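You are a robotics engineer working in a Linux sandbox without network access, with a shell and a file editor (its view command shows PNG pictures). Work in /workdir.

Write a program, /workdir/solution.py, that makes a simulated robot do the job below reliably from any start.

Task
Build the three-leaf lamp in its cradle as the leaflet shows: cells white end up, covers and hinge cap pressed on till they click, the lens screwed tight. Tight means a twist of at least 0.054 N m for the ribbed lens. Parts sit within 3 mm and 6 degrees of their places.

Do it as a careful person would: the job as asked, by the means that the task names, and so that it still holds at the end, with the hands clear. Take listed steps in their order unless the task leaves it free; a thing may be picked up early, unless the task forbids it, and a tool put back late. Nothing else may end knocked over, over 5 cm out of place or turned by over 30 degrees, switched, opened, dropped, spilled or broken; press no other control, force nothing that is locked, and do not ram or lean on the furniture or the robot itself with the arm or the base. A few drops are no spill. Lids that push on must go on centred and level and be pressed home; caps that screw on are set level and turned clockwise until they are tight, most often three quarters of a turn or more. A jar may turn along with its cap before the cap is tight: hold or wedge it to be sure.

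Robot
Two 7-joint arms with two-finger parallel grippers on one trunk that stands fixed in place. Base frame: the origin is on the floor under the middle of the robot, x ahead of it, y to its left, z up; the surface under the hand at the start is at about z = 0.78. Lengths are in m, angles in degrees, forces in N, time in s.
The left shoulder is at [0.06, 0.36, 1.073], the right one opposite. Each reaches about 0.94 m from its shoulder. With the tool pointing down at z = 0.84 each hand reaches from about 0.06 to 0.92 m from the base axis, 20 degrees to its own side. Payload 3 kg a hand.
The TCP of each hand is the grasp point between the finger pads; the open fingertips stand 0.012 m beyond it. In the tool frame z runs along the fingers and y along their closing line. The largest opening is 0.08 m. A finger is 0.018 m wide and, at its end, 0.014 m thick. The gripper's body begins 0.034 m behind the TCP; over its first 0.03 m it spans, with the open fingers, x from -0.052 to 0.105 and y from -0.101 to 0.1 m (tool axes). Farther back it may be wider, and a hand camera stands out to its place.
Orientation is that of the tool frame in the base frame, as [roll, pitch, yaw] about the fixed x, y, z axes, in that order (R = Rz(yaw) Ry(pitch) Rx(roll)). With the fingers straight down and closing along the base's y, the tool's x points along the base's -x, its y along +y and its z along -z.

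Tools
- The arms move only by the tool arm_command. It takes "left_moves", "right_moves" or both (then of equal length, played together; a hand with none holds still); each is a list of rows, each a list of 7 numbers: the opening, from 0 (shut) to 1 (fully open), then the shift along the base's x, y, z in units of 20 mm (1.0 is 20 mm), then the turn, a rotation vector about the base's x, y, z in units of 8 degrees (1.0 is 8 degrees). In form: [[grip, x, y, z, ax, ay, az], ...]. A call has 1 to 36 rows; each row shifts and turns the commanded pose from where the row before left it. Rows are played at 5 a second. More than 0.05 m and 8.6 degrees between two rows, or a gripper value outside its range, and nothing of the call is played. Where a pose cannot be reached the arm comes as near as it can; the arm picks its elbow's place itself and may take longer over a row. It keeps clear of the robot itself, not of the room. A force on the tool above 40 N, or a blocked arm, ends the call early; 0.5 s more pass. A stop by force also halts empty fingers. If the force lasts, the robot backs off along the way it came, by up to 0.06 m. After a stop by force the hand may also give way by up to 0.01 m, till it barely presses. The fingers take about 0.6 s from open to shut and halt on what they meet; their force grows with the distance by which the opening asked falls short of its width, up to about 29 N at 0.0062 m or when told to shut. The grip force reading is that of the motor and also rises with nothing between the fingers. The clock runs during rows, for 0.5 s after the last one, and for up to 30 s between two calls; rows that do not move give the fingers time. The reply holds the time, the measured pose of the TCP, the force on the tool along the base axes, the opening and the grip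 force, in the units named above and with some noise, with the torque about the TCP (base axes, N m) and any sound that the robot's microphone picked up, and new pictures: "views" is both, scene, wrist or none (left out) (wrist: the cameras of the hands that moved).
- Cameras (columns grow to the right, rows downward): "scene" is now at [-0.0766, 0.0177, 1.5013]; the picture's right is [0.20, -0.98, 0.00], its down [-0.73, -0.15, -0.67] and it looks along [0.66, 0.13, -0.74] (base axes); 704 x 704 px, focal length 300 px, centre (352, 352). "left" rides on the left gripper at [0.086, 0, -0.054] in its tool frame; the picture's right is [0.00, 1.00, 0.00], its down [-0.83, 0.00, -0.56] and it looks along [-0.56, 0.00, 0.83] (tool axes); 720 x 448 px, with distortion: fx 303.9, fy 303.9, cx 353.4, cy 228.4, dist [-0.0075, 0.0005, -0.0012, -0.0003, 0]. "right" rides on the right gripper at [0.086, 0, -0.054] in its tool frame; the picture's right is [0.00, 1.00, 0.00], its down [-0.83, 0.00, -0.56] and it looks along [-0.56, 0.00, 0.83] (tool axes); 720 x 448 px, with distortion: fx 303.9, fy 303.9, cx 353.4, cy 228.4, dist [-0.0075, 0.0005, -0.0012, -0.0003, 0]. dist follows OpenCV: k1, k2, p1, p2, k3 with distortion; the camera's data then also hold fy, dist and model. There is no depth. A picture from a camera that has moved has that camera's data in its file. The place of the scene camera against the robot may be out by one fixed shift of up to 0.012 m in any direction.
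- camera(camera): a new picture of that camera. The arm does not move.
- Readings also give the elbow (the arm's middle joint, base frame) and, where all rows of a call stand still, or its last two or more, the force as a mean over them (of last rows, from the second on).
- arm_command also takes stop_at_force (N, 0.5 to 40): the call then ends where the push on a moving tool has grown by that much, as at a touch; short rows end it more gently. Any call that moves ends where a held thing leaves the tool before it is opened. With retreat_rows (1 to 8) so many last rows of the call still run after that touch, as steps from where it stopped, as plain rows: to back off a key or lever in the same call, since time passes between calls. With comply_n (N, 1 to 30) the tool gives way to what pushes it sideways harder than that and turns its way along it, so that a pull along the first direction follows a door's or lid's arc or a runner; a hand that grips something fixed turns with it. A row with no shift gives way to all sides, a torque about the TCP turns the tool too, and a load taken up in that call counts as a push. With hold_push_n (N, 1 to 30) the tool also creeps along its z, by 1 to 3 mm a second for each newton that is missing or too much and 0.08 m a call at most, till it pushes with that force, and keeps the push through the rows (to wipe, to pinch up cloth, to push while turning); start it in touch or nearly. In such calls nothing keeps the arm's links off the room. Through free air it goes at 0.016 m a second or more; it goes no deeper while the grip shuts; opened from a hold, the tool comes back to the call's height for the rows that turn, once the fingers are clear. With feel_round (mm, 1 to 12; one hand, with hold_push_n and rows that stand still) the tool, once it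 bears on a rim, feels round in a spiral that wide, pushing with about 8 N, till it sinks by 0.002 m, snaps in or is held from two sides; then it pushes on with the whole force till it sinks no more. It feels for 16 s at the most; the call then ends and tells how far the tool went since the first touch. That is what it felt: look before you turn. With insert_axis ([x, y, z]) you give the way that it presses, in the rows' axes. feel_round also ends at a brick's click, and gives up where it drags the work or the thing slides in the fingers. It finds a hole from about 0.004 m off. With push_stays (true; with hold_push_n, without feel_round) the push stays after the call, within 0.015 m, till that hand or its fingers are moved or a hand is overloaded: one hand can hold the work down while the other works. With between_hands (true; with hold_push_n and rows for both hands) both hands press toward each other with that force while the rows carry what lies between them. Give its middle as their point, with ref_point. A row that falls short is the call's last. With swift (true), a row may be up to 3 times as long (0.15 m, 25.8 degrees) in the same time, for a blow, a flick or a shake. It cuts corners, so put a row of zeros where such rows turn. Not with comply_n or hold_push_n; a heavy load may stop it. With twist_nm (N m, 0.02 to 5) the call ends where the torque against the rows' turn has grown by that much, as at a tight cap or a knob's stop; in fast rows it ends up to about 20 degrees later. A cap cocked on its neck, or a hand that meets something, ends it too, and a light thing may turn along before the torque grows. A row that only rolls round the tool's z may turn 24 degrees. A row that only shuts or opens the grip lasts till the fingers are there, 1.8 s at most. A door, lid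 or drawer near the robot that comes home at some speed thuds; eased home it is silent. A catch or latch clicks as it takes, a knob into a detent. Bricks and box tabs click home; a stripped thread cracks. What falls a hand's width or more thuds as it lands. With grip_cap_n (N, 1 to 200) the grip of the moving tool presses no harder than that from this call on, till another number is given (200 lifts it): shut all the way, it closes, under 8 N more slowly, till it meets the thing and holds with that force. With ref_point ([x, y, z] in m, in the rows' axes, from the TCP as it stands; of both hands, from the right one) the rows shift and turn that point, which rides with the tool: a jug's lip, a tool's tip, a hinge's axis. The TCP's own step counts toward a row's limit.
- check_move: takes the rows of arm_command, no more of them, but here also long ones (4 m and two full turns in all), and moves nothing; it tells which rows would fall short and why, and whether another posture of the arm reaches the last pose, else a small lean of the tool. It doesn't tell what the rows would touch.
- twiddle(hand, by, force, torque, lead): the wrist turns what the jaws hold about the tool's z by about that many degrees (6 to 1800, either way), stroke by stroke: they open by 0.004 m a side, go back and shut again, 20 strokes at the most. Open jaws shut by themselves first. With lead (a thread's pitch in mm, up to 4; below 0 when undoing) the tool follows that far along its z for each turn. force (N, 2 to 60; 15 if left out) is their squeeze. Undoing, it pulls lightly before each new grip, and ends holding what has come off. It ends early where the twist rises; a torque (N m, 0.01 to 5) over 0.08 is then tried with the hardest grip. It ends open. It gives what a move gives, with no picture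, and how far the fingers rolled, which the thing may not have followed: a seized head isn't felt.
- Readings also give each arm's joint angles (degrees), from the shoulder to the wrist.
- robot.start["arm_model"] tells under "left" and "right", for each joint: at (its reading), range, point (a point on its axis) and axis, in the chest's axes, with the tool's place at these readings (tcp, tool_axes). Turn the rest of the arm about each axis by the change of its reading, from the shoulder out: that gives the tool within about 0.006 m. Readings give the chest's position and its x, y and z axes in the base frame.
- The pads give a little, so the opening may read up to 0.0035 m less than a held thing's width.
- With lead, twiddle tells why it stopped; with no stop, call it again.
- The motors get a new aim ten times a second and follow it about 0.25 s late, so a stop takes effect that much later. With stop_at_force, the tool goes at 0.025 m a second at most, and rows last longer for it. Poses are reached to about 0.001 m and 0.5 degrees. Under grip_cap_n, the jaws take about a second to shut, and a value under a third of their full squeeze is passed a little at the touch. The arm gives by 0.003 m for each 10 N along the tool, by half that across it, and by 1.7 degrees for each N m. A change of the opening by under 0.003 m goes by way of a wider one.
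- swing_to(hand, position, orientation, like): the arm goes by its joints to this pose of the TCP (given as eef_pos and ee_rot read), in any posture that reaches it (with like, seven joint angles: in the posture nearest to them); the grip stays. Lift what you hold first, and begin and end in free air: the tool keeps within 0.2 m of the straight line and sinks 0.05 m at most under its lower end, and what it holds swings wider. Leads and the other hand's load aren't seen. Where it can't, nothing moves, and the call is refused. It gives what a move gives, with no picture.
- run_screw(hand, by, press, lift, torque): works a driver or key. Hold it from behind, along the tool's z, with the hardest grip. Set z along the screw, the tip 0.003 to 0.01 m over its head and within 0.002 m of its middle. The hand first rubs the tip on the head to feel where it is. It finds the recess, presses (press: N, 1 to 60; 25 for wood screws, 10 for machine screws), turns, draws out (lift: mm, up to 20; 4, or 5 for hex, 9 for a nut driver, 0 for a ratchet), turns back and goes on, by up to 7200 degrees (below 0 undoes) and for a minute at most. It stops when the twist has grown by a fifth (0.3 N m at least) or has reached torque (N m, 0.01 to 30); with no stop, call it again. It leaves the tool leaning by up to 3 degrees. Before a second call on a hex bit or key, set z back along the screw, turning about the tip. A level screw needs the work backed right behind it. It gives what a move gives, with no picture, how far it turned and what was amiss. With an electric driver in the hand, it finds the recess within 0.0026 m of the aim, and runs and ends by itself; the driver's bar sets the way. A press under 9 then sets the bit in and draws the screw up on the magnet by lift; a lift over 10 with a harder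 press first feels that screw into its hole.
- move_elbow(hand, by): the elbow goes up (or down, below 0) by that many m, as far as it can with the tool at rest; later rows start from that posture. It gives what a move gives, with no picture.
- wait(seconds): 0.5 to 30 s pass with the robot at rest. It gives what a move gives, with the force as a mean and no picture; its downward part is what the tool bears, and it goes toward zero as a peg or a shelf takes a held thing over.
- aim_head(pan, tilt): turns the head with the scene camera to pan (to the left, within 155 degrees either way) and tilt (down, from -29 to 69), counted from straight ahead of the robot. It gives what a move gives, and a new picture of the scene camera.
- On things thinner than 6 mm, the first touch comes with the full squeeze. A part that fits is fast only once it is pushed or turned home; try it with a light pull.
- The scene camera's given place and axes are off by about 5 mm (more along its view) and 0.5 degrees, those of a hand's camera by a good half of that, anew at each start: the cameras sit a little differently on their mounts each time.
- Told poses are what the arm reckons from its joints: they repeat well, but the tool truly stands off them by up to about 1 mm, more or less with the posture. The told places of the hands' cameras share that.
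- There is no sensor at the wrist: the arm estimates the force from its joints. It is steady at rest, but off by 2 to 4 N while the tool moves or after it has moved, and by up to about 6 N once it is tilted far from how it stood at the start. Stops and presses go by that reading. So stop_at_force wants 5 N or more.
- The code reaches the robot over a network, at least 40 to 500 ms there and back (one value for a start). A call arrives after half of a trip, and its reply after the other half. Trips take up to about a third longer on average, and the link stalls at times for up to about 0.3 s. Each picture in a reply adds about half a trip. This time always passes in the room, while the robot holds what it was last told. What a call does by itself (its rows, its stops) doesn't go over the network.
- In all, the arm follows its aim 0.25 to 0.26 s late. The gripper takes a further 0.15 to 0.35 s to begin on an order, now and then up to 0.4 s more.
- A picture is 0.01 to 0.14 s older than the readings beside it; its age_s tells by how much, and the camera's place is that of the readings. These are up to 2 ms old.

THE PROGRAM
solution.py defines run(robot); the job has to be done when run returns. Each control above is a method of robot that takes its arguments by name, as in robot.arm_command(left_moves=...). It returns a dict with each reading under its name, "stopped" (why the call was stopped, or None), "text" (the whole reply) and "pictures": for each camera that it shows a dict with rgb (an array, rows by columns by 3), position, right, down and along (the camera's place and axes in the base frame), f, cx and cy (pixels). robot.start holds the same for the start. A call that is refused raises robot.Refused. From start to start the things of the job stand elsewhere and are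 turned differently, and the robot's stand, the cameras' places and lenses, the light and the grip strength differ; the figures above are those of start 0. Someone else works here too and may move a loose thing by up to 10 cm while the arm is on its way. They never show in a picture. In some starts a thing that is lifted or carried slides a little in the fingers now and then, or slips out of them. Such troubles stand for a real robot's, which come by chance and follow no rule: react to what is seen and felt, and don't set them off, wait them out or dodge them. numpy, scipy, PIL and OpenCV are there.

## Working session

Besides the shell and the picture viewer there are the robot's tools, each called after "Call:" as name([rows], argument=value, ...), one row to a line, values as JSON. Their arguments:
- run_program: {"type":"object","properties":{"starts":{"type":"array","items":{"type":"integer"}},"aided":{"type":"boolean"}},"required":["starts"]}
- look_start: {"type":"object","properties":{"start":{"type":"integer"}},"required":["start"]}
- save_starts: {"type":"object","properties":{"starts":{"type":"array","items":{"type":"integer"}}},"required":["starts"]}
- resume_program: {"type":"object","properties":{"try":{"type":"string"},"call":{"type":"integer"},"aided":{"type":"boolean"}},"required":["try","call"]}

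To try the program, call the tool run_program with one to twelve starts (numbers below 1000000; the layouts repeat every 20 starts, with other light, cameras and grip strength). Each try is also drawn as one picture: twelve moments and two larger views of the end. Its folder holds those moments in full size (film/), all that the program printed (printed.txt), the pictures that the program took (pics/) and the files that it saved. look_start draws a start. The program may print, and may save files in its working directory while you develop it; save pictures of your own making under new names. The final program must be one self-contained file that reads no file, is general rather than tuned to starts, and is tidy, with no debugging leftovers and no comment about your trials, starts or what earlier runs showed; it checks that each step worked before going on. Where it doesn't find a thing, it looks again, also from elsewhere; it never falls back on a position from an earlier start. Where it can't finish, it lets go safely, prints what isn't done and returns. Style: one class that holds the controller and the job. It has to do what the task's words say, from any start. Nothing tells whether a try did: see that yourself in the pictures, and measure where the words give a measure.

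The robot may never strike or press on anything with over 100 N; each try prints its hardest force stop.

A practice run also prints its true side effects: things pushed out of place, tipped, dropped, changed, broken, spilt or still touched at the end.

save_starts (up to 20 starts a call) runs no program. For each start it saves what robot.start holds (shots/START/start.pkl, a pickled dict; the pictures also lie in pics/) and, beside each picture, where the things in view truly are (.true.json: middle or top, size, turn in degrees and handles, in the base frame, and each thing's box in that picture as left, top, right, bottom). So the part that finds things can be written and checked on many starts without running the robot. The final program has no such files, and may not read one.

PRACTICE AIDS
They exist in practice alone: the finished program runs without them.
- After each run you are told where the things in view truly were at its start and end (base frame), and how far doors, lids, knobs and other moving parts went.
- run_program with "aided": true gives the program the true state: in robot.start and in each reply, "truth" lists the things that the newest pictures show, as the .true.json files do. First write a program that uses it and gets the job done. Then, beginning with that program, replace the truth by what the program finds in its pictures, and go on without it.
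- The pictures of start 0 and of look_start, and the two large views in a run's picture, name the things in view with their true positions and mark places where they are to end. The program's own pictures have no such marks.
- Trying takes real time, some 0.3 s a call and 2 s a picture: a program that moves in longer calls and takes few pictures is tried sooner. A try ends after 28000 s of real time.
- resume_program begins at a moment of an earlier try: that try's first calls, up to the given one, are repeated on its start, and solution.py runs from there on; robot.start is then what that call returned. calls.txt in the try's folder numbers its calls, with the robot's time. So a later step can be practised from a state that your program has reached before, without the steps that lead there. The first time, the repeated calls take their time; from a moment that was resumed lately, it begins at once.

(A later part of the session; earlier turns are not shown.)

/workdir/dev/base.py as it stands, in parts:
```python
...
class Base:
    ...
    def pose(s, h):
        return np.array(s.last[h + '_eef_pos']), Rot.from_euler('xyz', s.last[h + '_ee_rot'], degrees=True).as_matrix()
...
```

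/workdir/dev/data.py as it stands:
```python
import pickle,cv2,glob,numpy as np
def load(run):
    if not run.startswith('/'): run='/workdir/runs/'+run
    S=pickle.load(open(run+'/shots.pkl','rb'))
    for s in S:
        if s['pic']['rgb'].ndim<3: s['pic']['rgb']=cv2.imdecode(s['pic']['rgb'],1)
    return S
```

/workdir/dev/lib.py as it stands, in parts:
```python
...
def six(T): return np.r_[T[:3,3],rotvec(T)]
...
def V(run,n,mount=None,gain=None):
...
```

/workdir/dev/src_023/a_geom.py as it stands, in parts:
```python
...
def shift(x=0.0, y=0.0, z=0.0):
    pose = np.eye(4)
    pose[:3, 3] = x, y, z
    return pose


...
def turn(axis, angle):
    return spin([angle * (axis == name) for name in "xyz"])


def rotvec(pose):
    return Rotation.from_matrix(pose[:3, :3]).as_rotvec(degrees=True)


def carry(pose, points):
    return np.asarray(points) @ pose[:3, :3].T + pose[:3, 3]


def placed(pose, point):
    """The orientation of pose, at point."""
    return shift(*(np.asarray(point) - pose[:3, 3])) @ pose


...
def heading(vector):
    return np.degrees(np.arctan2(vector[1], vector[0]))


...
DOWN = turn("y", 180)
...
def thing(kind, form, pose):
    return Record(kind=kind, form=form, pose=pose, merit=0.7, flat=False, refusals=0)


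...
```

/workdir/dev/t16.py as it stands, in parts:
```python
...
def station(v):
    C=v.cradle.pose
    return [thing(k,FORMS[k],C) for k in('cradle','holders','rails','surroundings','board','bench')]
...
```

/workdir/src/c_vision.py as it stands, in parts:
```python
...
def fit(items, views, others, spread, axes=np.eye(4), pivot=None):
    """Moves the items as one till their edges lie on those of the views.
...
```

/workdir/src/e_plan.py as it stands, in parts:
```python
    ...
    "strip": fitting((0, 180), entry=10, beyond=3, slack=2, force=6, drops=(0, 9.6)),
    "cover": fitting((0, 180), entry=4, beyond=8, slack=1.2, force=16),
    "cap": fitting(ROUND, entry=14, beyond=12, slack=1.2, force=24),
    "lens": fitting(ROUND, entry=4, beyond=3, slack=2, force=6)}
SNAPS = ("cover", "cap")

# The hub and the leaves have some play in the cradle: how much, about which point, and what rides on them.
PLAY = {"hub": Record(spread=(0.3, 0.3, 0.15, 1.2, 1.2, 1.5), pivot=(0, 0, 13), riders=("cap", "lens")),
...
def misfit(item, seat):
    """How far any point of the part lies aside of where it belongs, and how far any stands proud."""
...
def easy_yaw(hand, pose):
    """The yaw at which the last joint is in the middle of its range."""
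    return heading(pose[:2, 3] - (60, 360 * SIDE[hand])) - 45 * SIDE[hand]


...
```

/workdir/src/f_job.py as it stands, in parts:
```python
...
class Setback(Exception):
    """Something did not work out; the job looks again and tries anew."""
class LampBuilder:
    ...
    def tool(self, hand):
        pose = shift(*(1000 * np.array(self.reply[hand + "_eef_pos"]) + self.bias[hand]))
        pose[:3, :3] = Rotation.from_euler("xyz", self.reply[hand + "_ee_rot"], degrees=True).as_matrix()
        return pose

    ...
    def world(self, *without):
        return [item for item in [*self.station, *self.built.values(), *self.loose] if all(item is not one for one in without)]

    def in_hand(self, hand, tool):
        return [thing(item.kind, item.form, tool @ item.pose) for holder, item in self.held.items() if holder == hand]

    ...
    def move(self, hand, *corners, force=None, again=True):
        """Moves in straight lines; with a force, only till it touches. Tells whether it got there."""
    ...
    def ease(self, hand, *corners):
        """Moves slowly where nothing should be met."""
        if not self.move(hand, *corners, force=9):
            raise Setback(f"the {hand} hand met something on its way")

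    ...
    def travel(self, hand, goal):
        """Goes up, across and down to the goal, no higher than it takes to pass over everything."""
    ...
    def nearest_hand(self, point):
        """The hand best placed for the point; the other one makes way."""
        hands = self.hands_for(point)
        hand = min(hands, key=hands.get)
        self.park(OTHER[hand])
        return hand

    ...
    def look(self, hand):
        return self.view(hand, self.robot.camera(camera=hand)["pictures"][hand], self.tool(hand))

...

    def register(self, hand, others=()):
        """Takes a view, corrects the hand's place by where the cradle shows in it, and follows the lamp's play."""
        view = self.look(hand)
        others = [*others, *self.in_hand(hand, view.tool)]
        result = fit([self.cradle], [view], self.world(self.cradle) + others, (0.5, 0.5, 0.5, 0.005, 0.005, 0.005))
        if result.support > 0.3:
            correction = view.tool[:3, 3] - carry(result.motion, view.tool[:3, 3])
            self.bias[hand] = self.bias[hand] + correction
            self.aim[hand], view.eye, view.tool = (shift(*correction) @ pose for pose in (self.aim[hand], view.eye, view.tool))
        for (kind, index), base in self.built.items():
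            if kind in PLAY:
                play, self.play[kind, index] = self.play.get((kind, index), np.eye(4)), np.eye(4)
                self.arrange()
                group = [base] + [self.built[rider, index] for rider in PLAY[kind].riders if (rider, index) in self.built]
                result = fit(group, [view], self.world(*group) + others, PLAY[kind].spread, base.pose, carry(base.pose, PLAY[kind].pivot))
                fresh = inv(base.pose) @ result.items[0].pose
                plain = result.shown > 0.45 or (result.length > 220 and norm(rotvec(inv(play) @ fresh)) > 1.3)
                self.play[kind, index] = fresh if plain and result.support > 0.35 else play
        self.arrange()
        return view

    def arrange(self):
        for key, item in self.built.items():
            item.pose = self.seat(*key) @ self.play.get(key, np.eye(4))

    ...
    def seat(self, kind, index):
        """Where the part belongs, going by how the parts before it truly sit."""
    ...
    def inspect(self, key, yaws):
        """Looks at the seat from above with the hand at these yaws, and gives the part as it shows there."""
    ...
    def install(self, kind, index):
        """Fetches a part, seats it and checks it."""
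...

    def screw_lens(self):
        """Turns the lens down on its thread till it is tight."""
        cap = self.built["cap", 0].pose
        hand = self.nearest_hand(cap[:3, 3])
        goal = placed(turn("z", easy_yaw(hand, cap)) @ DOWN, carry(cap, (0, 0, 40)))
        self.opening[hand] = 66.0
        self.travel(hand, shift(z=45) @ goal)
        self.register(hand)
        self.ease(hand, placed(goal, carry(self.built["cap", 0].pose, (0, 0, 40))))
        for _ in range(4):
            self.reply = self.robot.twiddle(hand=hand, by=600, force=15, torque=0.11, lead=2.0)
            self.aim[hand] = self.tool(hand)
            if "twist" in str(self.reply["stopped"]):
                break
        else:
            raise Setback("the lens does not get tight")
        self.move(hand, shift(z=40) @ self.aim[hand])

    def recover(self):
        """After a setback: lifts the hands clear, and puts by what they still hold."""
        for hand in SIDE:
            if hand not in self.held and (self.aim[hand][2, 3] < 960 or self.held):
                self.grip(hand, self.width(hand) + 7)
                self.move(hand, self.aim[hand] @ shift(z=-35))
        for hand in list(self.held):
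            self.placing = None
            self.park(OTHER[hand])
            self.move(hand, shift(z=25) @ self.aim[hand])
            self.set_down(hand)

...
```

```bash
cd /workdir && ls runs | tail -12 && cat runs/026*/printed.txt | cut -c1-400 | tail -30; ls runs/026*; tail -40 solution.py; grep -n "cover', 1" -A40 runs/024_start3/log.txt | cut -c1-220 | head -60
```

```text
023_start19
023_start4
023_start8
023_start9
024_start15
024_start17
024_start3
024_start6
024_start8
024_start9
025_start8
026_start8
480 10 0.08 ['fingers rolled: 480.0', 'strokes: 4'] [('hub', 149.0), ('cap', -51.0), ('lens', 158.0), ('cradle', -90.0)]
300 2 0.08 ['fingers rolled: 234.0', 'strokes: 4', 'stopped: the twist at the wrist rose to the torque asked for'] [('hub', 150.0), ('cap', -50.0), ('lens', -78.0), ('cradle', -90.0)]
300 2 0.08 ['fingers rolled: 9.0', 'strokes: 2', 'stopped: the twist at the wrist rose to the torque asked for'] [('hub', 150.0), ('cap', -50.0), ('lens', -82.0), ('cradle', -90.0)]
40 3 0.08 ['fingers rolled: 2.0', 'strokes: 2', 'stopped: the twist at the wrist rose to the torque asked for'] [('hub', 150.0), ('cap', -50.0), ('lens', -82.0), ('cradle', -90.0)]
40 4 0.08 ['fingers rolled: 2.0', 'strokes: 2', 'stopped: the twist at the wrist rose to the torque asked for'] [('hub', 149.0), ('cap', -51.0), ('lens', -83.0), ('cradle', -90.0)]
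40 5 0.08 ['fingers rolled: 0.0', 'strokes: 0', 'stopped: the grip shut on nothing'] [('hub', 149.0), ('cap', -51.0), ('lens', -83.0), ('cradle', -90.0)]
40 6 0.08 ['fingers rolled: 2.0', 'strokes: 2', 'stopped: the twist at the wrist rose to the torque asked for'] [('hub', 150.0), ('cap', -50.0), ('lens', -82.0), ('cradle', -90.0)]
40 8 0.08 ['fingers rolled: 2.0', 'strokes: 2', 'stopped: the twist at the wrist rose to the torque asked for'] [('hub', 150.0), ('cap', -50.0), ('lens', -83.0), ('cradle', -90.0)]
40 10 0.08 ['fingers rolled: 2.0', 'strokes: 2', 'stopped: the twist at the wrist rose to the torque asked for'] [('hub', 149.0), ('cap', -51.0), ('lens', -83.0), ('cradle', -90.0)]
calls.txt
film
film.png
pics
printed.txt
solution.py
        return False

    def build(self):
        steps = [("finding the cradle", self.find_station)]
        steps += [(f"{kind} {index + 1} of {count}", self.install, kind, index) for kind, count in COUNT.items() for index in range(count)]
        steps += [("screwing the lens tight", self.screw_lens)]
        while steps and self.persist(*steps[0][1:]):
            steps.pop(0)
        for hand in SIDE:
            self.persist(self.park, hand)
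        print("not done: " + ", ".join(step[0] for step in steps) if steps else "the lamp is built")


def run(robot):
    LampBuilder(robot).build()

import pickle
np.set_printoptions(precision=2, suppress=True, linewidth=200)
def restore(robot, run, n):
    b = LampBuilder(robot); d = pickle.load(open(f"/workdir/runs/{run}/v{n:03d}.pkl", "rb"))
    T = lambda e: thing(e[0], FORMS[e[0]], e[1])
    b.station = [T(e) for e in d["station"]]; b.cradle = b.station[0]; b.loose = [T(e) for e in d["loose"]]; b.built = {k: T(e) for k, e in d["built"].items()}
    b.mount[d["hand"]], b.gain[d["hand"]] = d["mount"], d["gain"]
    for h in SIDE: b.opening[h] = b.width(h)
    return b, d["hand"]
def tr(b, h, names):
    r = b.robot.camera(camera=h)
    return [(t["name"].split()[-1], t["centre"], t.get("yaw")) for t in r["truth"] if t["name"].split()[-1] in names]
def cradle_yaw(b, h):
    b.move(h, shift(z=60) @ b.aim[h]); v = b.look_from(h, b.cradle.pose @ shift(-30, -100, 300) @ DOWN)
    r = fit([b.cradle, b.station[1], b.station[2]], [v], list(b.built.values()), (3, 3, 0.3, 0.01, 0.01, 2))
    m = inv(b.cradle.pose) @ r.items[0].pose; print("cradle moved", m[:3, 3], rotvec(m), r.support)
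def run(robot):
    b, h = restore(robot, "024_start8", 136)
    def tw(by, force, torque):
        b.reply = robot.twiddle(hand=h, by=by, force=force, torque=torque, lead=2.0); b.aim[h] = b.tool(h)
        print(by, force, torque, [l[:60] for l in b.reply["text"].split("\n")[-3:] if "head" not in l], [(e[0], e[2]) for e in tr(b, h, ("lens", "cap", "hub", "cradle"))])
    tw(480, 10, 0.08)
    for force in (2, 2, 3, 4, 5, 6, 8, 10):
        tw(300 if force == 2 else 40, force, 0.08)
152:== install ('cover', 1) call 320 t 475.9 cpu 127 v 109
153-  located v111 cover 1.02 flat (571.5 -309.1 787.6 | yaw 46.9 tilt 0.0) e-t [ 0.5 -0.1  0.1] y47.0 t0
154-  plan direct right cost 1.90 grip [-0.  0. 17.] [ 0.  0. -1.] cam -1.0 twist [0. 0. 0.] w 40 open 54 drop 0 cpu 0
155-   #329 arm_command right [ 571.5 -308.7  805.1] F [-1.9, -0.6, -2.7] w 0.0541 stop: None heard: None
156-  grasp v112 (571.1 -308.8 787.9 | yaw 46.6 tilt 0.2) e-t [0.1 0.2 0.4] y47.0 t0 width 39.3
157-   held v113 change [-0.   0.4 -1.4  3.1 -0.4 -0. ] to place (0.9 -0.6 33.6 | yaw -0.1 tilt 3.3) e-t [-0.3  0.1 -0.3] y120.0 t3 bias [-0.  -0.1 -0.1] hub [-0.4  0.6  0.4]
158-   held v114 change [-0.   0.1 -0.   0.3  0.  -0. ] to place (-0.1 0.2 9.9 | yaw -0.1 tilt 0.5) e-t [-1.2  1.   0.1] y120.0 t0 bias [-0.  -0.1 -0.1] hub [-0.4  0.3  0.5]
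159-   held v115 change [ 0.  0.  0.  0. -0. -0.] to place (-0.1 -0.1 6.8 | yaw -0.1 tilt 0.5) e-t [-1.   1.1 -0. ] y120.0 t0 bias [-0.  -0.1 -0.1] hub [-0.6  0.5  0.6]
160-   #339 arm_command right [508.9 125.4 882.8] F [-0.1, -1.0, -0.2] w 0.0393 stop: stopped in row 2 (right hand): F heard: None
161-   held v116 change [-0.1 -0.   0.1 -0.1  0.  -0.1] to place (0.5 -1.0 1.5 | yaw 0.0 tilt 0.2) e-t [-0.5  1.1  0.6] y120.0 t0 bias [-0.  -0.1 -0.1] hub [-0.7  0.6  0.5]
162-   held v117 change [ 0.  -0.  -0.  -0.1 -0.   0.1] to place (0.9 -1.1 15.2 | yaw -0.0 tilt 0.1) e-t [-0.6  0.5  0.3] y120.0 t0 bias [-0.  -0.1 -0.1] hub [-0.6  0.4  0.5]
163-   held v118 change [ 0.  0. -0. -0.  0. -0.] to place (0.1 -0.7 9.6 | yaw -0.0 tilt 0.1) e-t [-0.5  0.6  0.7] y120.0 t0 bias [-0.  -0.1 -0.1] hub [-0.3  0.6  0.5]
164-   held v119 change [-0.  0.  0.  0. -0. -0.] to place (-0.3 -0.5 6.6 | yaw 0.0 tilt 0.1) e-t [-0.6  0.2  0.7] y120.0 t0 bias [-0.  -0.1 -0.1] hub [-0.5  0.6  0.5]
165-   #347 arm_command right [509.3 125.3 882.7] F [-1.5, -1.2, 0.5] w 0.0393 stop: stopped in row 2 (right hand): F heard: None
166-   held v120 change [-0.1 -0.   0.1 -0.3  0.  -0.1] to place (0.3 -1.4 1.2 | yaw 0.1 tilt 0.2) e-t [-0.1  1.1  0.4] y120.0 t0 bias [-0.  -0.1 -0.1] hub [-0.4  0.6  0.4]
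167-   held v121 change [-0.  -0.  -0.  -0.1 -0.   0.1] to place (0.0 -0.6 14.9 | yaw 0.1 tilt 0.1) e-t [-0.6  0.6  0.1] y120.0 t0 bias [-0.  -0.1 -0.1] hub [-0.2  0.5  0.4]
168-   held v122 change [-0.  0.  0.  0. -0. -0.] to place (-0.2 -1.2 10.0 | yaw 0.1 tilt 0.1) e-t [-1.   0.6  0.2] y120.0 t0 bias [-0.  -0.1 -0.1] hub [-0.2  0.4  0.3]
169-   held v123 change [ 0.1  0.  -0.   0.1 -0.  -0. ] to place (-0.4 -1.4 6.6 | yaw 0.1 tilt 0.2) e-t [-0.7  0.6  0.8] y120.0 t0 bias [-0.  -0.1 -0.1] hub [-0.3  0.6  0.4]
170-   held v124 change [-0.  0.  0.  0.  0.  0.] to place (-0.4 -1.4 6.6 | yaw 0.1 tilt 0.2) e-t [-0.7  0.5  0.8] y120.0 t0 bias [-0.  -0.1 -0.1] hub [-0.2  0.6  0.4]
171-   #357 arm_command right [509.  125.4 882.1] F [0.3, -1.5, -0.8] w 0.0393 stop: stopped in row 2 (right hand): F heard: snap
172-  inspect v125 0.93 (0.4 -0.8 -0.1 | yaw 0.2 tilt 0.1) misfit 1.1 -0.1 e-t [-0.4  0.6  0. ] y120.0 t0 bias [-0.2 -0.1 -0.1] hub [-0.2  0.5  0.2]
173-== install ('cover', 2) call 361 t 518.2 cpu 132 v 125
174-  located v127 cover 0.95  (716.4 -270.2 785.6 | yaw 72.1 tilt 19.0) e-t [-0.6  0.2  0.7] y-108.0 t18
175-  plan direct right cost 11.88 grip [-10.9   0.   19.8] [ 0.3  0.  -0.9] cam -0.9 twist [15. -1. 24.] w 40 open 66 drop 0 cpu 5
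176-   #370 arm_command right [ 717.1 -281.   804.9] F [-0.2, -0.1, -2.5] w 0.066 stop: None heard: None
177-  grasp v128 (716.6 -270.0 785.2 | yaw 72.1 tilt 19.2) e-t [-0.4  0.3  0.3] y-108.0 t18 width 39.3
178-   held v129 change [-1.8 -0.1 -1.8 -0.6 -1.3  1.5] to place (1.6 -0.1 34.4 | yaw -1.3 tilt 1.6) e-t [1.7 2.8 0.5] y-122.0 t2 bias [-0.2 -0.5  0.1] hub [-0.2  0.5  0.2]
179-   held v130 change [ 0.  -0.1 -0.  -0.2 -0.1  0.1] to place (1.1 -0.3 9.8 | yaw -0.1 tilt 0.8) e-t [ 1.7  2.3 -0.1] y-120.0 t1 bias [-0.3 -0.5 -0.1] hub [-0.2  0.5  0.2]
180-   held v131 change [ 0.  -0.  -0.  -0.1  0.   0. ] to place (1.0 -0.7 6.9 | yaw 0.3 tilt 0.5) e-t [1.  2.1 0. ] y-120.0 t1 bias [-0.3 -0.7 -0.1] hub [-0.2  0.5  0.2]
181-   #380 arm_command right [503.2 -33.2 883.4] F [-2.8, -0.2, 0.9] w 0.0393 stop: stopped in row 2 (right hand): F heard: snap
182-  inspect v132 0.95 (-1.7 -0.4 0.1 | yaw 0.4 tilt 0.2) misfit 2.0 0.2 e-t [ 0.2 -0.4  0.1] y-120.0 t0 bias [-0.1 -0.4  0. ] hub [-0.3  0.7  0.4]
183-== install ('cap', 0) call 384 t 558.8 cpu 140 v 132
184-  located v134 cap 0.95 flat (643.3 146.1 787.6 | yaw 3.6 tilt 0.0) e-t [ 0.3  0.1 -0.3] y-90.0 t0
185-  plan direct left cost 3.43 grip [-0. -0. 23.] [ 0.  0. -1.] cam -0.0 twist [0. 0. 0.] w 53.8 open 68 drop 0 cpu 3
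186-   #394 arm_command left [643.5 145.3 811.4] F [1.1, 1.8, -0.6] w 0.068 stop: None heard: None
187-  grasp v135 (643.1 145.5 788.4 | yaw 166.9 tilt 0.1) e-t [ 0.1 -0.5  0.6] y-90.0 t0 width 52.5
188-   held v136 change [ 0.2  0.  -0.8 -0.2 -0.6 -0.1] to place (-0.8 -0.4 42.3 | yaw 0.1 tilt 0.6) e-t [-0.3  0.2  1.4] y-46.0 t1 bias [-0.   0.3 -0.2] hub [-0.3  0.7  0.4]
189-   held v137 change [ 0.1 -0.  -0.   0.1  0.2  0.1] to place (-0.0 0.3 19.9 | yaw 0.1 tilt 0.4) e-t [-0.7  0.1  1. ] y-47.0 t1 bias [-0.1 -0.  -0.1] hub [-0.3  0.7  0.4]
190-   held v138 change [ 0.  -0.  -0.   0.1 -0.  -0.1] to place (0.1 0.3 16.8 | yaw 0.2 tilt 0.5) e-t [-0.8  0.   0.9] y-47.0 t1 bias [-0.1  0.2 -0.3] hub [-0.3  0.7  0.4]
191-   #404 arm_command left [552.9  48.9 891.2] F [-1.0, 2.7, 0.0] w 0.0525 stop: stopped in row 2 (left hand): F heard: snap
192-  inspect v139 0.69 (1.3 -0.5 -0.3 | yaw -0.2 tilt 0.7) misfit 1.7 0.2 e-t [-0.7 -0.2  0.8] y-47.0 t0 bias [ 0.1  0.2 -0.2] hub [-0.3  0.7  0.4]
```

View /workdir/start0/pics/000_scene.png

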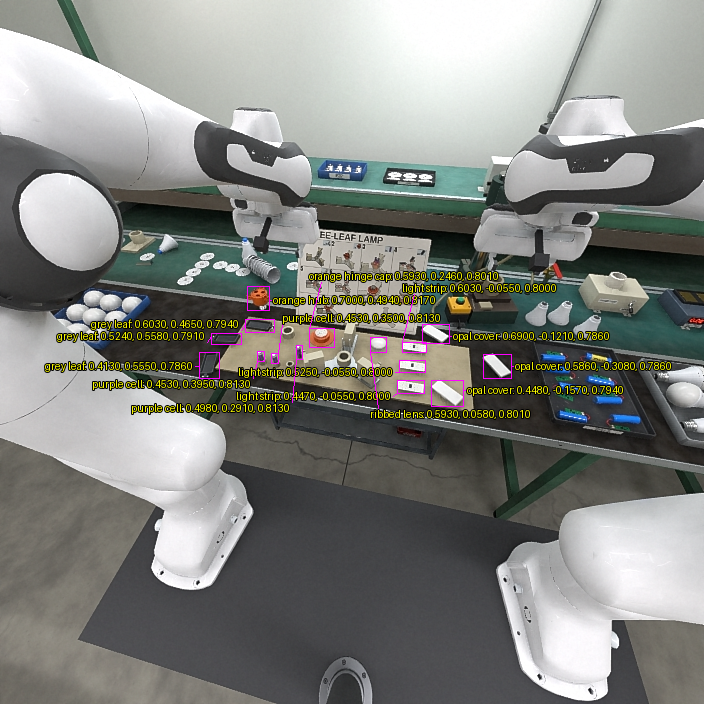

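```bash
cd /workdir && cat dev/lib.py | head -60; cat dev/t37.py | head -40
```

```text
import glob,sys
import warnings; warnings.simplefilter('ignore')
exec(''.join(open(f).read() for f in sorted(glob.glob('/workdir/src/[a-f]_*.py'))))
from data import load
from meas import tile
from PIL import Image
NOMINAL=shift(86,0,-54)@np.block([[Rotation.from_euler('xyz',[-34.23,0,90],degrees=True).as_matrix(),np.zeros((3,1))],[np.zeros((1,3)),np.ones((1,1))]])
def toolpose(st,h):
    T=shift(*np.array(st[h+'_eef_pos'])*1000); T[:3,:3]=Rotation.from_euler('xyz',st[h+'_ee_rot'],degrees=True).as_matrix(); return T
def toldeye(p):
    T=shift(*np.array(p['position'])*1000); T[:3,:3]=Rotation.from_matrix(np.array([p['right'],p['down'],p['along']]).T).as_matrix(); return T
def draw(view,items,others=[],k=4,box=None,gain=1.0,pad=25):
    e=visible_edges(items,view,others,1500)
    if box is None:
        lo=np.maximum(e.pixels.min(0)-pad,0).astype(int); hi=np.minimum(e.pixels.max(0)+pad,view.size).astype(int); box=(*lo,*hi)
    x0,y0,x1,y1=box
    if k>20: k=k/max(x1-x0,y1-y0)
    im=cv2.resize(np.clip(view.rgb[y0:y1,x0:x1]*gain,0,255).astype(np.uint8),None,fx=k,fy=k,interpolation=cv2.INTER_CUBIC)
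    for p,r in zip(e.pixels,e.rim):
        q=((p-(x0,y0)+0.5)*k-0.5)
        cv2.circle(im,tuple((q*16).round().astype(int).tolist()),12,(0,255,0) if r else (0,200,255),-1,cv2.LINE_AA,4)
    return im
def six(T): return np.r_[T[:3,3],rotvec(T)]
np.set_printoptions(precision=2,suppress=True,linewidth=200)
import pickle
def calT(c): return shift(*c[:3]*1000)@spin(np.degrees(c[3:]))
def boardgain(s,S,eye):
    v=Record(eye=eye,lens=np.array([[s['pic']['f'],0,s['pic']['cx']],[0,s['pic']['f'],s['pic']['cy']],[0,0,1]]),size=(720,448))
    P=np.array([[x,y,788] for x in np.linspace(-80,110,12) for y in np.linspace(-360,360,40)])+(S[0],S[1],0)
    uv=project(v,P).round().astype(int); ok=(uv[:,0]>0)&(uv[:,0]<719)&(uv[:,1]>0)&(uv[:,1]<300)
    return BOARD_RGB/np.median(s['pic']['rgb'][uv[ok,1],uv[ok,0]],0)
def views12(run,hand='left',names=None,S=(600,0),cal='cal12.pkl'):
    c=calT(pickle.load(open('/workdir/dev/'+cal,'rb'))[hand]); out=[]
    shots=load(run)
    g=np.nanmedian([boardgain(s,S,toldeye(s['pic'])) for s in shots if s['hand']==hand],0)
    for i,s in enumerate(shots):
        if s['hand']!=hand or (names and s['name'] not in names): continue
        v=make_view(s['pic'],toldeye(s['pic'])@c,g); v.shot=s; v.i=i; v.tool=toolpose(s['state'],hand)
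        v.fingers=[thing('fingers',finger_form(round(s['state'][hand+'_width']*1000)),v.tool)]
        out.append(v)
    return out
import copy,os
def calib(shots,h,S0):
    sh=[s for s in shots if s['hand']==h and s['state'][h+'_width']>0.079 and s['name'] in('cradle','survey')]
    g=np.nanmedian([boardgain(s,S0,toldeye(s['pic'])) for s in sh],0)
    V=[make_view(s['pic'],NOMINAL,g) for s in sh[:7]]
    pads=[thing('f',pad_form(80),np.eye(4))]
    mount=inv(fit(pads,V,[],[3,3,4,.02,.02,.02]).motion)@NOMINAL; E=[]
    for s,v in zip(sh,V):
        if s['name']!='cradle': continue
        T=toolpose(s['state'],h); v.eye=T@mount; v.fingers=[thing('fingers',finger_form(80),T)]
        ff=fit([thing('c',FORMS['cradle'],shift(S0[0]+1.2,S0[1],787.6))],[v],[],[2,2,2,.5,.5,.5]); E.append(rotvec(inv(T)@inv(ff.motion)@T))
    mount=spin(np.median(E,0)*(1,1,0))@mount
    for v in V: v.eye=mount; v.fingers=[]
    f=fit(pads,V,[],[.7,.7,.7,.01,.01,.5]); mount=inv(f.motion)@mount
    return mount,g
CALRUN={'start12':('004_start12',(600,0)),'start0':('003_start0',(500,150))}
def getviews(run,names=None,idx=None):
    shots=load(run); key=run.split('_')[1]
    cr,S0=CALRUN.get(key,(run,None))
from t32 import *
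def fromview(run,n):
    v=V(run,n); b=Fake(0); b.station=v.station; b.cradle=v.station[0]; b.built=v.built; b.loose=v.loose; return b,v
if __name__=='__main__':
    b,v=fromview('023_start9',84)
    part=[p for p in b.loose if p.kind=='strip'][0]; print(six(part.pose))
    things=b.world(part); seat=b.seat('strip',2); hands=b.hands_for(centre(part)); print(hands)
    direct=by_family(partial(best_placement,seat_places('strip',seat),things))
    for h in SIDE: print(h,[direct(h,g).cost for g in GRIPS['strip'][:4]])
    for g in GRIPS['strip']:
        p=part.pose@g.take
        if p[2,2]<-0.4 and g.pose[0,0]>0: print(g.pose[:3,3].round(),g.pose[:3,2].round(1),'%.1f'%strain('right',p),'room %.1f'%hand_room(p,37,things),clears_part('strip',g),next(handovers('strip',direct,things,'right',g),NO_WAY).cost)
```

```bash
cd /workdir && sed -n 60,120p dev/lib.py; cat > dev/t41.py <<'EOF'
from lib import *
import random
random.seed(1)
rows=[]
for run in ('024_start3','024_start17','024_start8','024_start15'):
    ns=[int(f[-7:-4]) for f in sorted(glob.glob(f'/workdir/runs/{run}/v*.pkl'))]
    ns=[n for n in ns if pickle.load(open(f'/workdir/runs/{run}/v{n:03d}.pkl','rb'))['caller'].endswith('register')]
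    for n in ns[::4]:
        v=V(run,n); cr=v.station[0]
        held=[thing(i.kind,i.form,v.tool@i.pose) for h,i in v.held.items() if h==v.hand]
        rest=v.station[1:]+list(v.built.values())+v.loose+held
        a=fit([cr],[v],rest,(0.5,0.5,0.5,.005,.005,.005)); w=fit([cr],[v],rest,(4,4,0.5,.005,.005,3))
        mv=thing('cradle',cr.form,cr.pose@shift(random.uniform(-4,4),random.uniform(-4,4))@turn('z',random.uniform(-3,3)))
        a2=fit([mv],[v],rest,(0.5,0.5,0.5,.005,.005,.005)); w2=fit([mv],[v],rest,(4,4,0.5,.005,.005,3))
        print(run[4:],n,'same: %.2f wide %.2f'%(a.support,w.support),six(inv(a.items[0].pose)@w.items[0].pose)[[0,1,5]],'| moved',six(inv(cr.pose)@mv.pose)[[0,1,5]],'%.2f wide %.2f'%(a2.support,w2.support),six(inv(a.items[0].pose)@w2.items[0].pose)[[0,1,5]],'len %.0f'%a.length)
EOF
cd dev && python t41.py
```

```text
    cr,S0=CALRUN.get(key,(run,None))
    if S0 is None: S0=shots[0]['S']*1000
    fn=f'/workdir/dev/mount_{key}.pkl'
    if not os.path.exists(fn):
        cs=load(cr); pickle.dump({h:calib(cs,h,S0) for h in('left','right') if any(s['hand']==h and s['name']=='cradle' for s in cs)},open(fn,'wb'))
    M=pickle.load(open(fn,'rb')); out=[]
    for i,s in enumerate(shots):
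        h=s['hand']
        if h not in M or (names and s['name'] not in names) or (idx is not None and i not in idx): continue
        T=toolpose(s['state'],h); v=make_view(s['pic'],T@M[h][0],M[h][1]); v.shot=s; v.i=i; v.tool=T; v.hand=h
        v.fingers=[thing('fingers',finger_form(round(s['state'][h+'_width']*1000)),T)]
        v.cradle=thing('cradle',FORMS['cradle'],shift(S0[0]+1.2,S0[1],787.6)); out.append(v)
    return out
def truthpose(t):
    k=t['name'].split()[-1]; c=np.array(t['centre'])*1000; yaw=t.get('yaw',0)
    if k=='hub': return k,shift(*c)@turn('z',yaw+90)@shift(-6.5,0,-37.5)
    if k=='leaf': return k,shift(*c)@turn('z',yaw+180)@shift(-6.5,0,-6.5)
    if k in FORMS and k!='cradle': return k,shift(*c)@turn('z',yaw)@shift(0,0,-t['size'][2]*500)
    return None,None
def truththings(v):
    out=[]
    for t in v.shot['truth']:
        k,T=truthpose(t)
        if k: it=thing(k,FORMS[k],T); it.tilt=t['tilt']; out.append(it)
    return out
def rundir(run): return glob.glob(f'/workdir/runs/{int(run):03d}_*')[0] if str(run).isdigit() else glob.glob(f'/workdir/runs/{run}*')[0]
def V(run,n,mount=None,gain=None):
    d=pickle.load(open(f'{rundir(run)}/v{n:03d}.pkl','rb'))
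    v=make_view(d['pic'],d['tool']@(d['mount'] if mount is None else mount),d['gain'] if gain is None else gain); v.tool=d['tool']; v.hand=d['hand']; v.d=d; v.picture=d['pic']
    v.fingers=hand_things(d['tool'],d['width'])[:1]+hand_things(*d['other'])
    T=lambda e:thing(e[0],FORMS[e[0]],e[1])
    v.station=[T(e) for e in d['station']]; v.loose=[T(e) for e in d['loose']]; v.built={k:T(e) for k,e in d['built'].items()}
    v.held=[thing(e[0],FORMS[e[0]],d['tool']@e[1]) for k,e in d['held'].items() if k==d['hand']]
    v.world=v.station+list(v.built.values())+v.loose; v.truth=d['truth']; v.caller=d['caller']
    return v
def sheet(ims,cols=3,size=None,name='a'):
    h=max(i.shape[0] for i in ims); w=max(i.shape[1] for i in ims); rows=(len(ims)+cols-1)//cols
    out=np.zeros((rows*h,cols*w,3),np.uint8)
    for k,i in enumerate(ims): out[k//cols*h:k//cols*h+i.shape[0],k%cols*w:k%cols*w+i.shape[1]]=i
    Image.fromarray(out).save(f'/workdir/v/{name}.png')
def raw(v,gain=1.0): return np.clip(v.rgb*gain,0,255).astype(np.uint8)Traceback (most recent call last):
  File "/workdir/dev/t41.py", line 10, in <module>
    held=[thing(i.kind,i.form,v.tool@i.pose) for h,i in v.held.items() if h==v.hand]
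                                                        ^^^^^^^^^^^^
AttributeError: 'list' object has no attribute 'items'
```

```bash
cd /workdir/dev && sed -i 's/        held=\[.*/        held=v.held/' t41.py && python t41.py
```

```text
start3 16 same: 0.60 wide 0.59 [-0.02  0.11  0.09] | moved [-2.93  2.78  1.58] 0.31 wide 0.59 [-0.02  0.11  0.09] len 3734
start3 20 same: 0.54 wide 0.54 [-0.    0.02  0.03] | moved [-1.96 -0.04 -0.3 ] 0.48 wide 0.54 [-0.    0.02  0.03] len 3919
start3 27 same: 0.63 wide 0.62 [0.02 0.08 0.09] | moved [ 1.21  2.31 -2.44] 0.17 wide 0.64 [0.01 0.08 0.09] len 3178
start3 34 same: 0.60 wide 0.61 [ 0.   -0.01  0.01] | moved [-3.77  2.69 -0.4 ] 0.24 wide 0.61 [-0.    0.01  0.  ] len 3422
start3 45 same: 0.62 wide 0.62 [ 0.   -0.01  0.01] | moved [ 2.1  -3.98 -0.33] 0.26 wide 0.62 [0.   0.   0.01] len 2416
start3 52 same: 0.60 wide 0.62 [-0.05 -0.05  0.04] | moved [ 1.77 -2.17  2.67] 0.47 wide 0.60 [-0.02 -0.06  0.06] len 241
start3 56 same: 0.16 wide 0.18 [-0.03  0.87  0.61] | moved [ 3.21 -3.76 -2.85] 0.12 wide 0.17 [ 1.17 -0.06  1.19] len 849
start3 63 same: 0.59 wide 0.75 [0.02 0.04 0.04] | moved [ 0.33  3.51 -0.71] 0.24 wide 0.74 [0.02 0.07 0.05] len 766
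start3 67 same: 0.41 wide 0.42 [0.01 0.   0.02] | moved [-2.27 -0.62 -2.83] 0.15 wide 0.40 [0.   0.   0.01] len 1910
start3 74 same: 0.30 wide 0.00 [-0.6   0.02  0.51] | moved [-2.23 -0.5  -0.03] 0.00 wide 0.28 [-1.2   0.    0.95] len 54
start3 81 same: 0.30 wide 0.00 [ 7.27 -0.07  0.01] | moved [-2.14 -2.15 -1.69] 0.06 wide 0.28 [-1.1  0.2 -0.2] len 102
start3 85 same: 0.28 wide 0.28 [ 0.11 -0.    0.13] | moved [-0.32 -1.68 -2.87] 0.05 wide 0.27 [ 0.11  0.11 -0.03] len 216
start3 92 same: 0.55 wide 0.54 [-0.04  0.04  0.05] | moved [2.7  0.45 0.85] 0.37 wide 0.52 [-0.05  0.05  0.05] len 1879
start3 99 same: 0.58 wide 0.57 [-0.04 -0.05  0.1 ] | moved [-2.51  3.94  2.16] 0.24 wide 0.57 [-0.04 -0.05  0.1 ] len 2100
start3 106 same: 0.00 wide 0.00 [ 0.   -0.03 -0.06] | moved [-3.03 -1.34  1.33] 0.21 wide 0.00 [-0.02 -0.07 -0.01] len 100
start3 113 same: 0.18 wide 0.17 [ 0.07 -0.11  0.  ] | moved [ 1.69  3.49 -0.47] 0.00 wide 0.24 [0.16 2.14 1.29] len 64
start3 117 same: 0.00 wide 0.00 [-0.04 -0.02 -0.06] | moved [ 2.64  1.36 -1.18] 0.08 wide 0.00 [ 0.12 -0.09  0.03] len 51
start3 121 same: 0.15 wide 0.00 [0.17 0.08 0.18] | moved [0.7  3.06 2.08] 0.00 wide 0.00 [-1.05  4.    1.1 ] len 51
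start3 125 same: 0.40 wide 0.38 [ 0.02 -0.07 -0.04] | moved [ 0.04  0.71 -2.79] 0.17 wide 0.38 [0.02 0.35 0.21] len 170
start3 132 same: 0.59 wide 0.61 [ 0.12 -0.03  0.17] | moved [-2.06  2.38 -0.51] 0.44 wide 0.61 [ 0.09 -0.03  0.16] len 982
start3 139 same: 0.54 wide 0.53 [ 0.02 -0.   -0.02] | moved [-2.62  0.39  1.22] 0.33 wide 0.53 [ 0.02 -0.   -0.02] len 933
start3 146 same: 0.63 wide 0.63 [0.   0.02 0.  ] | moved [ 1.4  -1.   -0.37] 0.64 wide 0.63 [ 0.05  0.07 -0.01] len 1194
start17 16 same: 0.62 wide 0.62 [0.   0.01 0.02] | moved [0.07 2.23 0.13] 0.61 wide 0.62 [0.   0.01 0.02] len 3604
start17 20 same: 0.54 wide 0.55 [0.   0.01 0.01] | moved [-0.85 -0.08 -2.82] 0.21 wide 0.55 [0.   0.01 0.01] len 3781
start17 27 same: 0.62 wide 0.62 [0.   0.   0.01] | moved [-3.65  1.63  2.9 ] 0.19 wide 0.62 [0.01 0.   0.01] len 3281
start17 34 same: 0.64 wide 0.65 [0.03 0.   0.08] | moved [ 0.75 -0.85 -1.98] 0.25 wide 0.65 [ 0.03 -0.    0.07] len 3392
start17 49 same: 0.59 wide 0.58 [ 0.01 -0.01 -0.02] | moved [0.02 3.86 1.62] 0.19 wide 0.58 [ 0.01  0.   -0.02] len 2364
start17 56 same: 0.53 wide 0.53 [-0.   -0.03  0.06] | moved [ 0.32  2.88 -1.61] 0.46 wide 0.53 [ 0.   -0.04  0.05] len 249
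start17 60 same: 0.15 wide 0.16 [-0.02 -0.02 -0.01] | moved [0.11 3.62 0.47] 0.11 wide 0.16 [-0.02 -0.03 -0.02] len 862
start17 72 same: 0.68 wide 0.70 [-0.1  -0.02 -0.04] | moved [-0.33 -1.85  0.29] 0.66 wide 0.70 [-0.08 -0.05 -0.05] len 738
start17 79 same: 0.73 wide 0.72 [-0.03  0.05  0.04] | moved [ 3.66 -3.95  1.7 ] 0.19 wide 0.72 [-0.02  0.06  0.04] len 1203
start17 86 same: 0.00 wide 0.00 [ 4.75  0.71 -0.55] | moved [2.56 3.09 1.44] 0.17 wide 0.00 [ 2.62  3.17 -2.82] len 79
start17 90 same: 0.57 wide 0.57 [-0.04 -0.05  0.06] | moved [2.47 0.15 0.37] 0.55 wide 0.57 [-0.05 -0.06  0.06] len 1691
start17 97 same: 0.60 wide 0.59 [-0.   -0.01 -0.01] | moved [-0.59 -3.55  2.22] 0.20 wide 0.59 [ 0.01 -0.01 -0.01] len 1849
start17 104 same: 0.56 wide 0.56 [-0.03 -0.07  0.06] | moved [ 0.56 -2.4   0.03] 0.52 wide 0.55 [-0.03 -0.07  0.05] len 2045
start17 111 same: 0.15 wide 0.22 [ 0.11 -0.2   0.15] | moved [-0.12 -1.15 -0.92] 0.15 wide 0.22 [ 0.1  -0.19  0.14] len 120
start17 115 same: 0.31 wide 0.34 [ 0.01 -0.05  0.1 ] | moved [0.31 0.99 0.67] 0.16 wide 0.26 [ 0.03 -0.04  0.09] len 215
start17 122 same: 0.25 wide 0.29 [ 0.03 -0.02  0.17] | moved [-0.33 -3.78 -1.62] 0.25 wide 0.24 [-0.06 -3.67 -2.05] len 194
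start17 129 same: 0.62 wide 0.60 [-0.05  0.01  0.03] | moved [-2.58  0.68  2.17] 0.46 wide 0.58 [ 0.02 -0.04 -0.01] len 415
start17 136 same: 0.51 wide 0.51 [-0.04  0.09  0.03] | moved [2.39 2.38 1.9 ] 0.29 wide 0.51 [-0.04  0.11  0.03] len 1105
start17 143 same: 0.65 wide 0.63 [-0.11 -0.14  0.1 ] | moved [-1.96  2.73  1.04] 0.36 wide 0.65 [-0.14 -0.14  0.1 ] len 1065
start8 16 same: 0.63 wide 0.65 [-0.01  0.09  0.08] | moved [-3.33 -3.87 -2.91] 0.13 wide 0.64 [-0.01  0.09  0.08] len 3868
start8 20 same: 0.58 wide 0.57 [0.02 0.04 0.09] | moved [ 2.04 -2.   -2.34] 0.19 wide 0.57 [0.02 0.04 0.09] len 3995
start8 30 same: 0.76 wide 0.73 [ 0.06  0.05 -0.11] | moved [ 1.   -1.24 -2.58] 0.22 wide 0.73 [ 0.06  0.05 -0.11] len 3029
start8 37 same: 0.65 wide 0.65 [ 0.05 -0.04  0.08] | moved [-2.72  0.22 -1.99] 0.20 wide 0.66 [ 0.05 -0.04  0.08] len 3555
start8 44 same: 0.61 wide 0.61 [ 0.02 -0.   -0.04] | moved [-1.82  1.69 -0.27] 0.64 wide 0.61 [ 0.03 -0.   -0.04] len 2144
start8 48 same: 0.68 wide 0.68 [ 0. -0. -0.] | moved [-1.42 -0.21 -2.86] 0.24 wide 0.67 [ 0. -0. -0.] len 2172
start8 55 same: 0.00 wide 0.00 [5.82 1.56 1.87] | moved [-0.91 -0.63 -1.87] 0.10 wide 0.00 [ 3.35  2.99 -2.33] len 59
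start8 62 same: 0.75 wide 0.72 [-0.04 -0.05 -0.07] | moved [-3.13  3.2   0.06] 0.25 wide 0.72 [-0.08 -0.04 -0.08] len 785
start8 66 same: 0.76 wide 0.76 [ 0.02 -0.01  0.01] | moved [-2.33  0.85  1.9 ] 0.25 wide 0.68 [-0.04  0.01  0.03] len 822
start8 73 same: 0.39 wide 0.39 [-0.03 -0.1  -0.  ] | moved [-3.83 -3.86 -2.12] 0.10 wide 0.24 [-0.94 -2.16 -0.18] len 58
start8 80 same: 0.00 wide 0.00 [ 3.5   1.71 -0.69] | moved [ 1.75 -2.72  1.23] 0.21 wide 0.00 [ 0.08  0.05 -0.01] len 75
start8 87 same: 0.67 wide 0.68 [ 0.01 -0.    0.01] | moved [ 1.43  0.36 -1.68] 0.47 wide 0.68 [ 0.02 -0.01  0.02] len 1534
start8 91 same: 0.65 wide 0.64 [-0.03  0.02 -0.02] | moved [3.8  2.38 0.1 ] 0.36 wide 0.65 [-0.01  0.01 -0.03] len 1312
start8 98 same: 0.62 wide 0.62 [ 0.01 -0.   -0.01] | moved [-2.21  1.19 -0.63] 0.27 wide 0.62 [ 0.01 -0.   -0.01] len 2228
start8 105 same: 0.17 wide 0.00 [ 4.06  2.59 -1.92] | moved [ 0.61 -1.43  0.79] 0.20 wide 0.00 [ 2.59  1.92 -1.38] len 91
start8 112 same: 0.12 wide 0.20 [-0.43  0.06 -0.31] | moved [-3.53 -1.61  2.81] 0.11 wide 0.32 [-2.38  0.27 -1.83] len 63
start8 119 same: 0.79 wide 0.74 [ 0.11 -0.02 -0.06] | moved [ 3.   -1.55  2.15] 0.16 wide 0.79 [ 0.11 -0.06 -0.06] len 513
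start8 126 same: 0.67 wide 0.67 [ 0.14  0.14 -0.11] | moved [-1.52  3.51  1.46] 0.28 wide 0.67 [ 0.13  0.14 -0.09] len 1018
start8 133 same: 0.61 wide 0.62 [ 0.05  0.04 -0.07] | moved [-0.67 -1.98 -2.95] 0.14 wide 0.62 [ 0.08  0.06 -0.07] len 1315
start15 16 same: 0.58 wide 0.59 [0.01 0.14 0.13] | moved [ 3.03 -3.7   1.92] 0.15 wide 0.59 [0.01 0.14 0.13] len 3785
start15 20 same: 0.56 wide 0.55 [-0.    0.08  0.12] | moved [ 3.7   0.56 -1.97] 0.17 wide 0.55 [-0.    0.08  0.12] len 3887
start15 27 same: 0.65 wide 0.66 [0.02 0.03 0.06] | moved [2.94 3.79 1.22] 0.08 wide 0.66 [0.02 0.03 0.06] len 3188
start15 34 same: 0.63 wide 0.66 [ 0.04 -0.02  0.09] | moved [ 0.07 -0.98 -0.92] 0.37 wide 0.65 [ 0.04 -0.01  0.09] len 3495
start15 41 same: 0.63 wide 0.65 [-0.01  0.01  0.01] | moved [-2.35  1.39 -0.4 ] 0.55 wide 0.65 [-0.02  0.05  0.02] len 2433
start15 48 same: 0.51 wide 0.51 [ 0.01 -0.02  0.06] | moved [-2.45 -3.16  1.  ] 0.21 wide 0.51 [-0.   -0.03  0.07] len 240
start15 52 same: 0.51 wide 0.43 [-0.07  0.09 -0.13] | moved [-1.63 -0.   -1.05] 0.17 wide 0.00 [ 2.68  2.35 -1.58] len 132
start15 59 same: 0.54 wide 0.60 [0.1  0.08 0.05] | moved [ 2.97  3.2  -2.89] 0.12 wide 0.66 [ 0.11 -0.04  0.03] len 909
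start15 63 same: 0.41 wide 0.41 [ 0.04 -0.09  0.03] | moved [-2.39 -1.38  2.92] 0.24 wide 0.41 [ 0.03 -0.06  0.04] len 1899
start15 70 same: 0.53 wide 0.42 [-1.24 -2.59 -0.26] | moved [ 2.26 -1.29 -1.72] 0.09 wide 0.21 [-1.04 -2.6  -0.42] len 44
start15 77 same: 0.17 wide 0.00 [ 5.22 -0.81  0.91] | moved [1.4  2.7  2.59] 0.10 wide 0.17 [ 4.79 -4.11 -0.89] len 79
start15 84 same: 0.69 wide 0.68 [ 0.01 -0.01 -0.03] | moved [-1.25  3.06  1.12] 0.33 wide 0.67 [ 0.   -0.01 -0.03] len 1770
start15 91 same: 0.59 wide 0.57 [-0.07 -0.01  0.07] | moved [-0.12  3.88 -1.59] 0.33 wide 0.58 [-0.06 -0.    0.07] len 1612
start15 95 same: 0.50 wide 0.51 [-0.08 -0.04  0.1 ] | moved [ 1.8  -3.32 -1.98] 0.27 wide 0.51 [-0.09 -0.03  0.1 ] len 1394
start15 102 same: 0.20 wide 0.23 [-0.03 -0.12 -0.07] | moved [ 3.29 -2.3   1.55] 0.18 wide 0.23 [-0.02 -0.16 -0.08] len 231
start15 109 same: 0.33 wide 0.32 [ 0.   -0.03  0.08] | moved [ 0.8   2.73 -0.79] 0.08 wide 0.32 [ 0.01 -0.03  0.07] len 204
start15 116 same: 0.55 wide 0.55 [0.01 0.01 0.03] | moved [-1.28 -1.67  2.2 ] 0.23 wide 0.55 [0.01 0.   0.03] len 926
start15 123 same: 0.59 wide 0.58 [-0.02  0.03  0.01] | moved [0.83 3.63 2.32] 0.16 wide 0.58 [0.   0.06 0.01] len 905
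start15 130 same: 0.68 wide 0.69 [-0.   -0.    0.03] | moved [-2.92  0.41 -2.37] 0.25 wide 0.69 [-0.01 -0.01  0.03] len 1100
```

```bash
cd /workdir && cp -r src dev/src_024 && python - <<'EOF'
p='src/f_job.py'; s=open(p).read()
old=s[s.index("    def register(self"):s.index("        if result.support > 0.3:\n            correction")]
new='''    def follow_cradle(self, view, others):
        """Notes where the cradle stands if the view plainly shows that it has been nudged."""
        result = fit([self.cradle], [view], others, (4, 4, 0.5, 0.005, 0.005, 3))
        nudge = inv(self.cradle.pose) @ result.items[0].pose
        if result.length > 700 and result.support > 0.45 and (norm(nudge[:2, 3]) > 2 or norm(rotvec(nudge)) > 0.5):
            self.cradle.pose = self.cradle.pose @ shift(*nudge[:2, 3]) @ turn("z", heading(nudge[:, 0]))
            self.arrange()

    def register(self, hand, others=()):
        """Takes a view, corrects the hand's place by where the cradle shows in it, and follows the lamp's play."""
        view = self.look(hand)
        others = [*others, *self.in_hand(hand, view.tool)]
        self.follow_cradle(view, self.world(self.cradle) + others)
        result = fit([self.cradle], [view], self.world(self.cradle) + others, (0.5, 0.5, 0.5, 0.005, 0.005, 0.005))
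'''
s=s.replace(old,new)
old=s[s.index("    def screw_lens(self"):s.index("    def recover(self")]
new='''    def twiddle(self, hand, angle, torque):
        """Turns the lens by up to that angle, or till the twist has risen to the torque. Gives how far the fingers went."""
        self.reply = self.robot.twiddle(hand=hand, by=angle, force=6, torque=torque, lead=LENS_PITCH * int(np.sign(angle)))
        self.aim[hand] = self.tool(hand)
        return self.reply["fingers rolled"]

    def tighten(self, hand):
        """Turns the lens till it takes the full twist and goes no further. Gives how far that was; 0 if it never did."""
        turned = []
        while len(turned) < 10 and sum(turned) < 1500:
            turned.append(self.twiddle(hand, 900, LENS_TORQUE))
            if "twist" in str(self.reply["stopped"]) and turned[-1] < 6:
                return sum(turned) + 1
        return 0

    def grip_lens(self, hand):
        """Brings the open fingers down round the lens."""
        cap = self.built["cap", 0]
        tool = turn("z", easy_yaw(hand, cap.pose)) @ DOWN
        self.opening[hand] = 66.0
        self.travel(hand, placed(tool, carry(cap.pose, (0, 0, 85))))
        self.register(hand)
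        self.ease(hand, placed(tool, carry(cap.pose, (0, 0, 40))))

    def screw_lens(self):
        """Screws the lens tight and checks that it has come down on the cap. If not, it is undone, to be set on anew."""
        key = "lens", 0
        if key not in self.built:
            self.install(*key)
        hand = self.nearest_hand(self.seat(*key)[:3, 3])
        self.grip_lens(hand)
        turned = self.tighten(hand)
        self.move(hand, shift(z=40) @ self.aim[hand])
        lens, home = self.built.pop(key), shift(z=-LENS_TRAVEL)
        self.placing = Record(hand=hand, turn=home, expected=lens.pose)
        seen = self.inspect(key, easy_yaw(hand, lens.pose) + np.array([50, -50]))
        self.placing, self.built[key] = None, lens
        if turned > 0.85 * 360 * LENS_TRAVEL / LENS_PITCH or (turned and misfit(seen, self.seat(*key) @ home)[1] < 1.5):
            return
        self.grip_lens(hand)
        self.twiddle(hand, -900, 0.3)
        self.loose.append(self.built.pop(key))
        raise Setback("the lens does not screw down as it should")

'''
s=s.replace(old,new)
open(p,'w').write(s)
p='src/e_plan.py'; s=open(p).read()
s=s.replace('''SNAPS = ("cover", "cap")
''','''SNAPS = ("cover", "cap")
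LENS_PITCH, LENS_TRAVEL, LENS_TORQUE = 2.0, 4.0, 0.08
''').replace("slack=1.2, force=16)","slack=1.2, force=19)")
open(p,'w').write(s)
EOF
sed -n 405,420p runs/024_start8/calls.txt | cut -c1-160; tail -12 runs/024_start8/log.txt | cut -c1-250
```

```text
405 631.4 s camera
406 633.1 s arm_command
407 634.2 s arm_command
408 636.0 s arm_command
409 636.2 s camera
410 638.1 s arm_command
411 638.2 s camera
412 641.2 s arm_command
413 683.1 s twiddle
414 708.8 s twiddle
415 710.6 s arm_command
416 716.1 s arm_command
   #404 arm_command right [551.3  48.3 908.5] F [0.9, 1.6, 1.5] w 0.05 stop: stopped in row 2 (right hand): F heard: None
   held v134 change [-0.1  0.   0.1  0.2  0.2  0.3] to place (0.8 -0.0 -0.4 | yaw -0.3 tilt 0.4) e-t [-0.5  0.5 -1. ] y-82.0 t1 bias [ 0.3 -0.4 -0.4] hub [0.7 0.4 0.2]
  inspect v135 0.71 (-1.1 -0.5 -0.1 | yaw -0.1 tilt 0.2) misfit 1.3 0.0 e-t [ 0.3 -0.2 -0.7] y-82.0 t0 bias [ 0.4 -0.5  0. ] hub [0.7 0.4 0.2]
== screw_lens () call 409 t 636.0 cpu 131 v 135
   #413 twiddle right [551.1  50.2 905.1] F [1.3, 1.8, 1.3] w 0.0639 stop: None heard: None
      ['time_s: 683.1', 'fingers rolled: 600.0', 'strokes: 5'] [-0.2, 0.18, 0.03]
   #414 twiddle right [552.1  50.4 903.7] F [1.0, 2.0, 0.9] w 0.0643 stop: the twist at the wrist rose to the torque asked for heard: None
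      ['time_s: 708.8', 'fingers rolled: 114.0', 'strokes: 3', 'stopped: the twist at the wrist rose to the torque asked for'] [-0.11, 0.16, 0.01]
== park ('left',) call 415 t 710.6 cpu 132 v 136
== park ('right',) call 415 t 710.6 cpu 132 v 136
final [] real 787
end call 416 t 716.1 cpu 132
```

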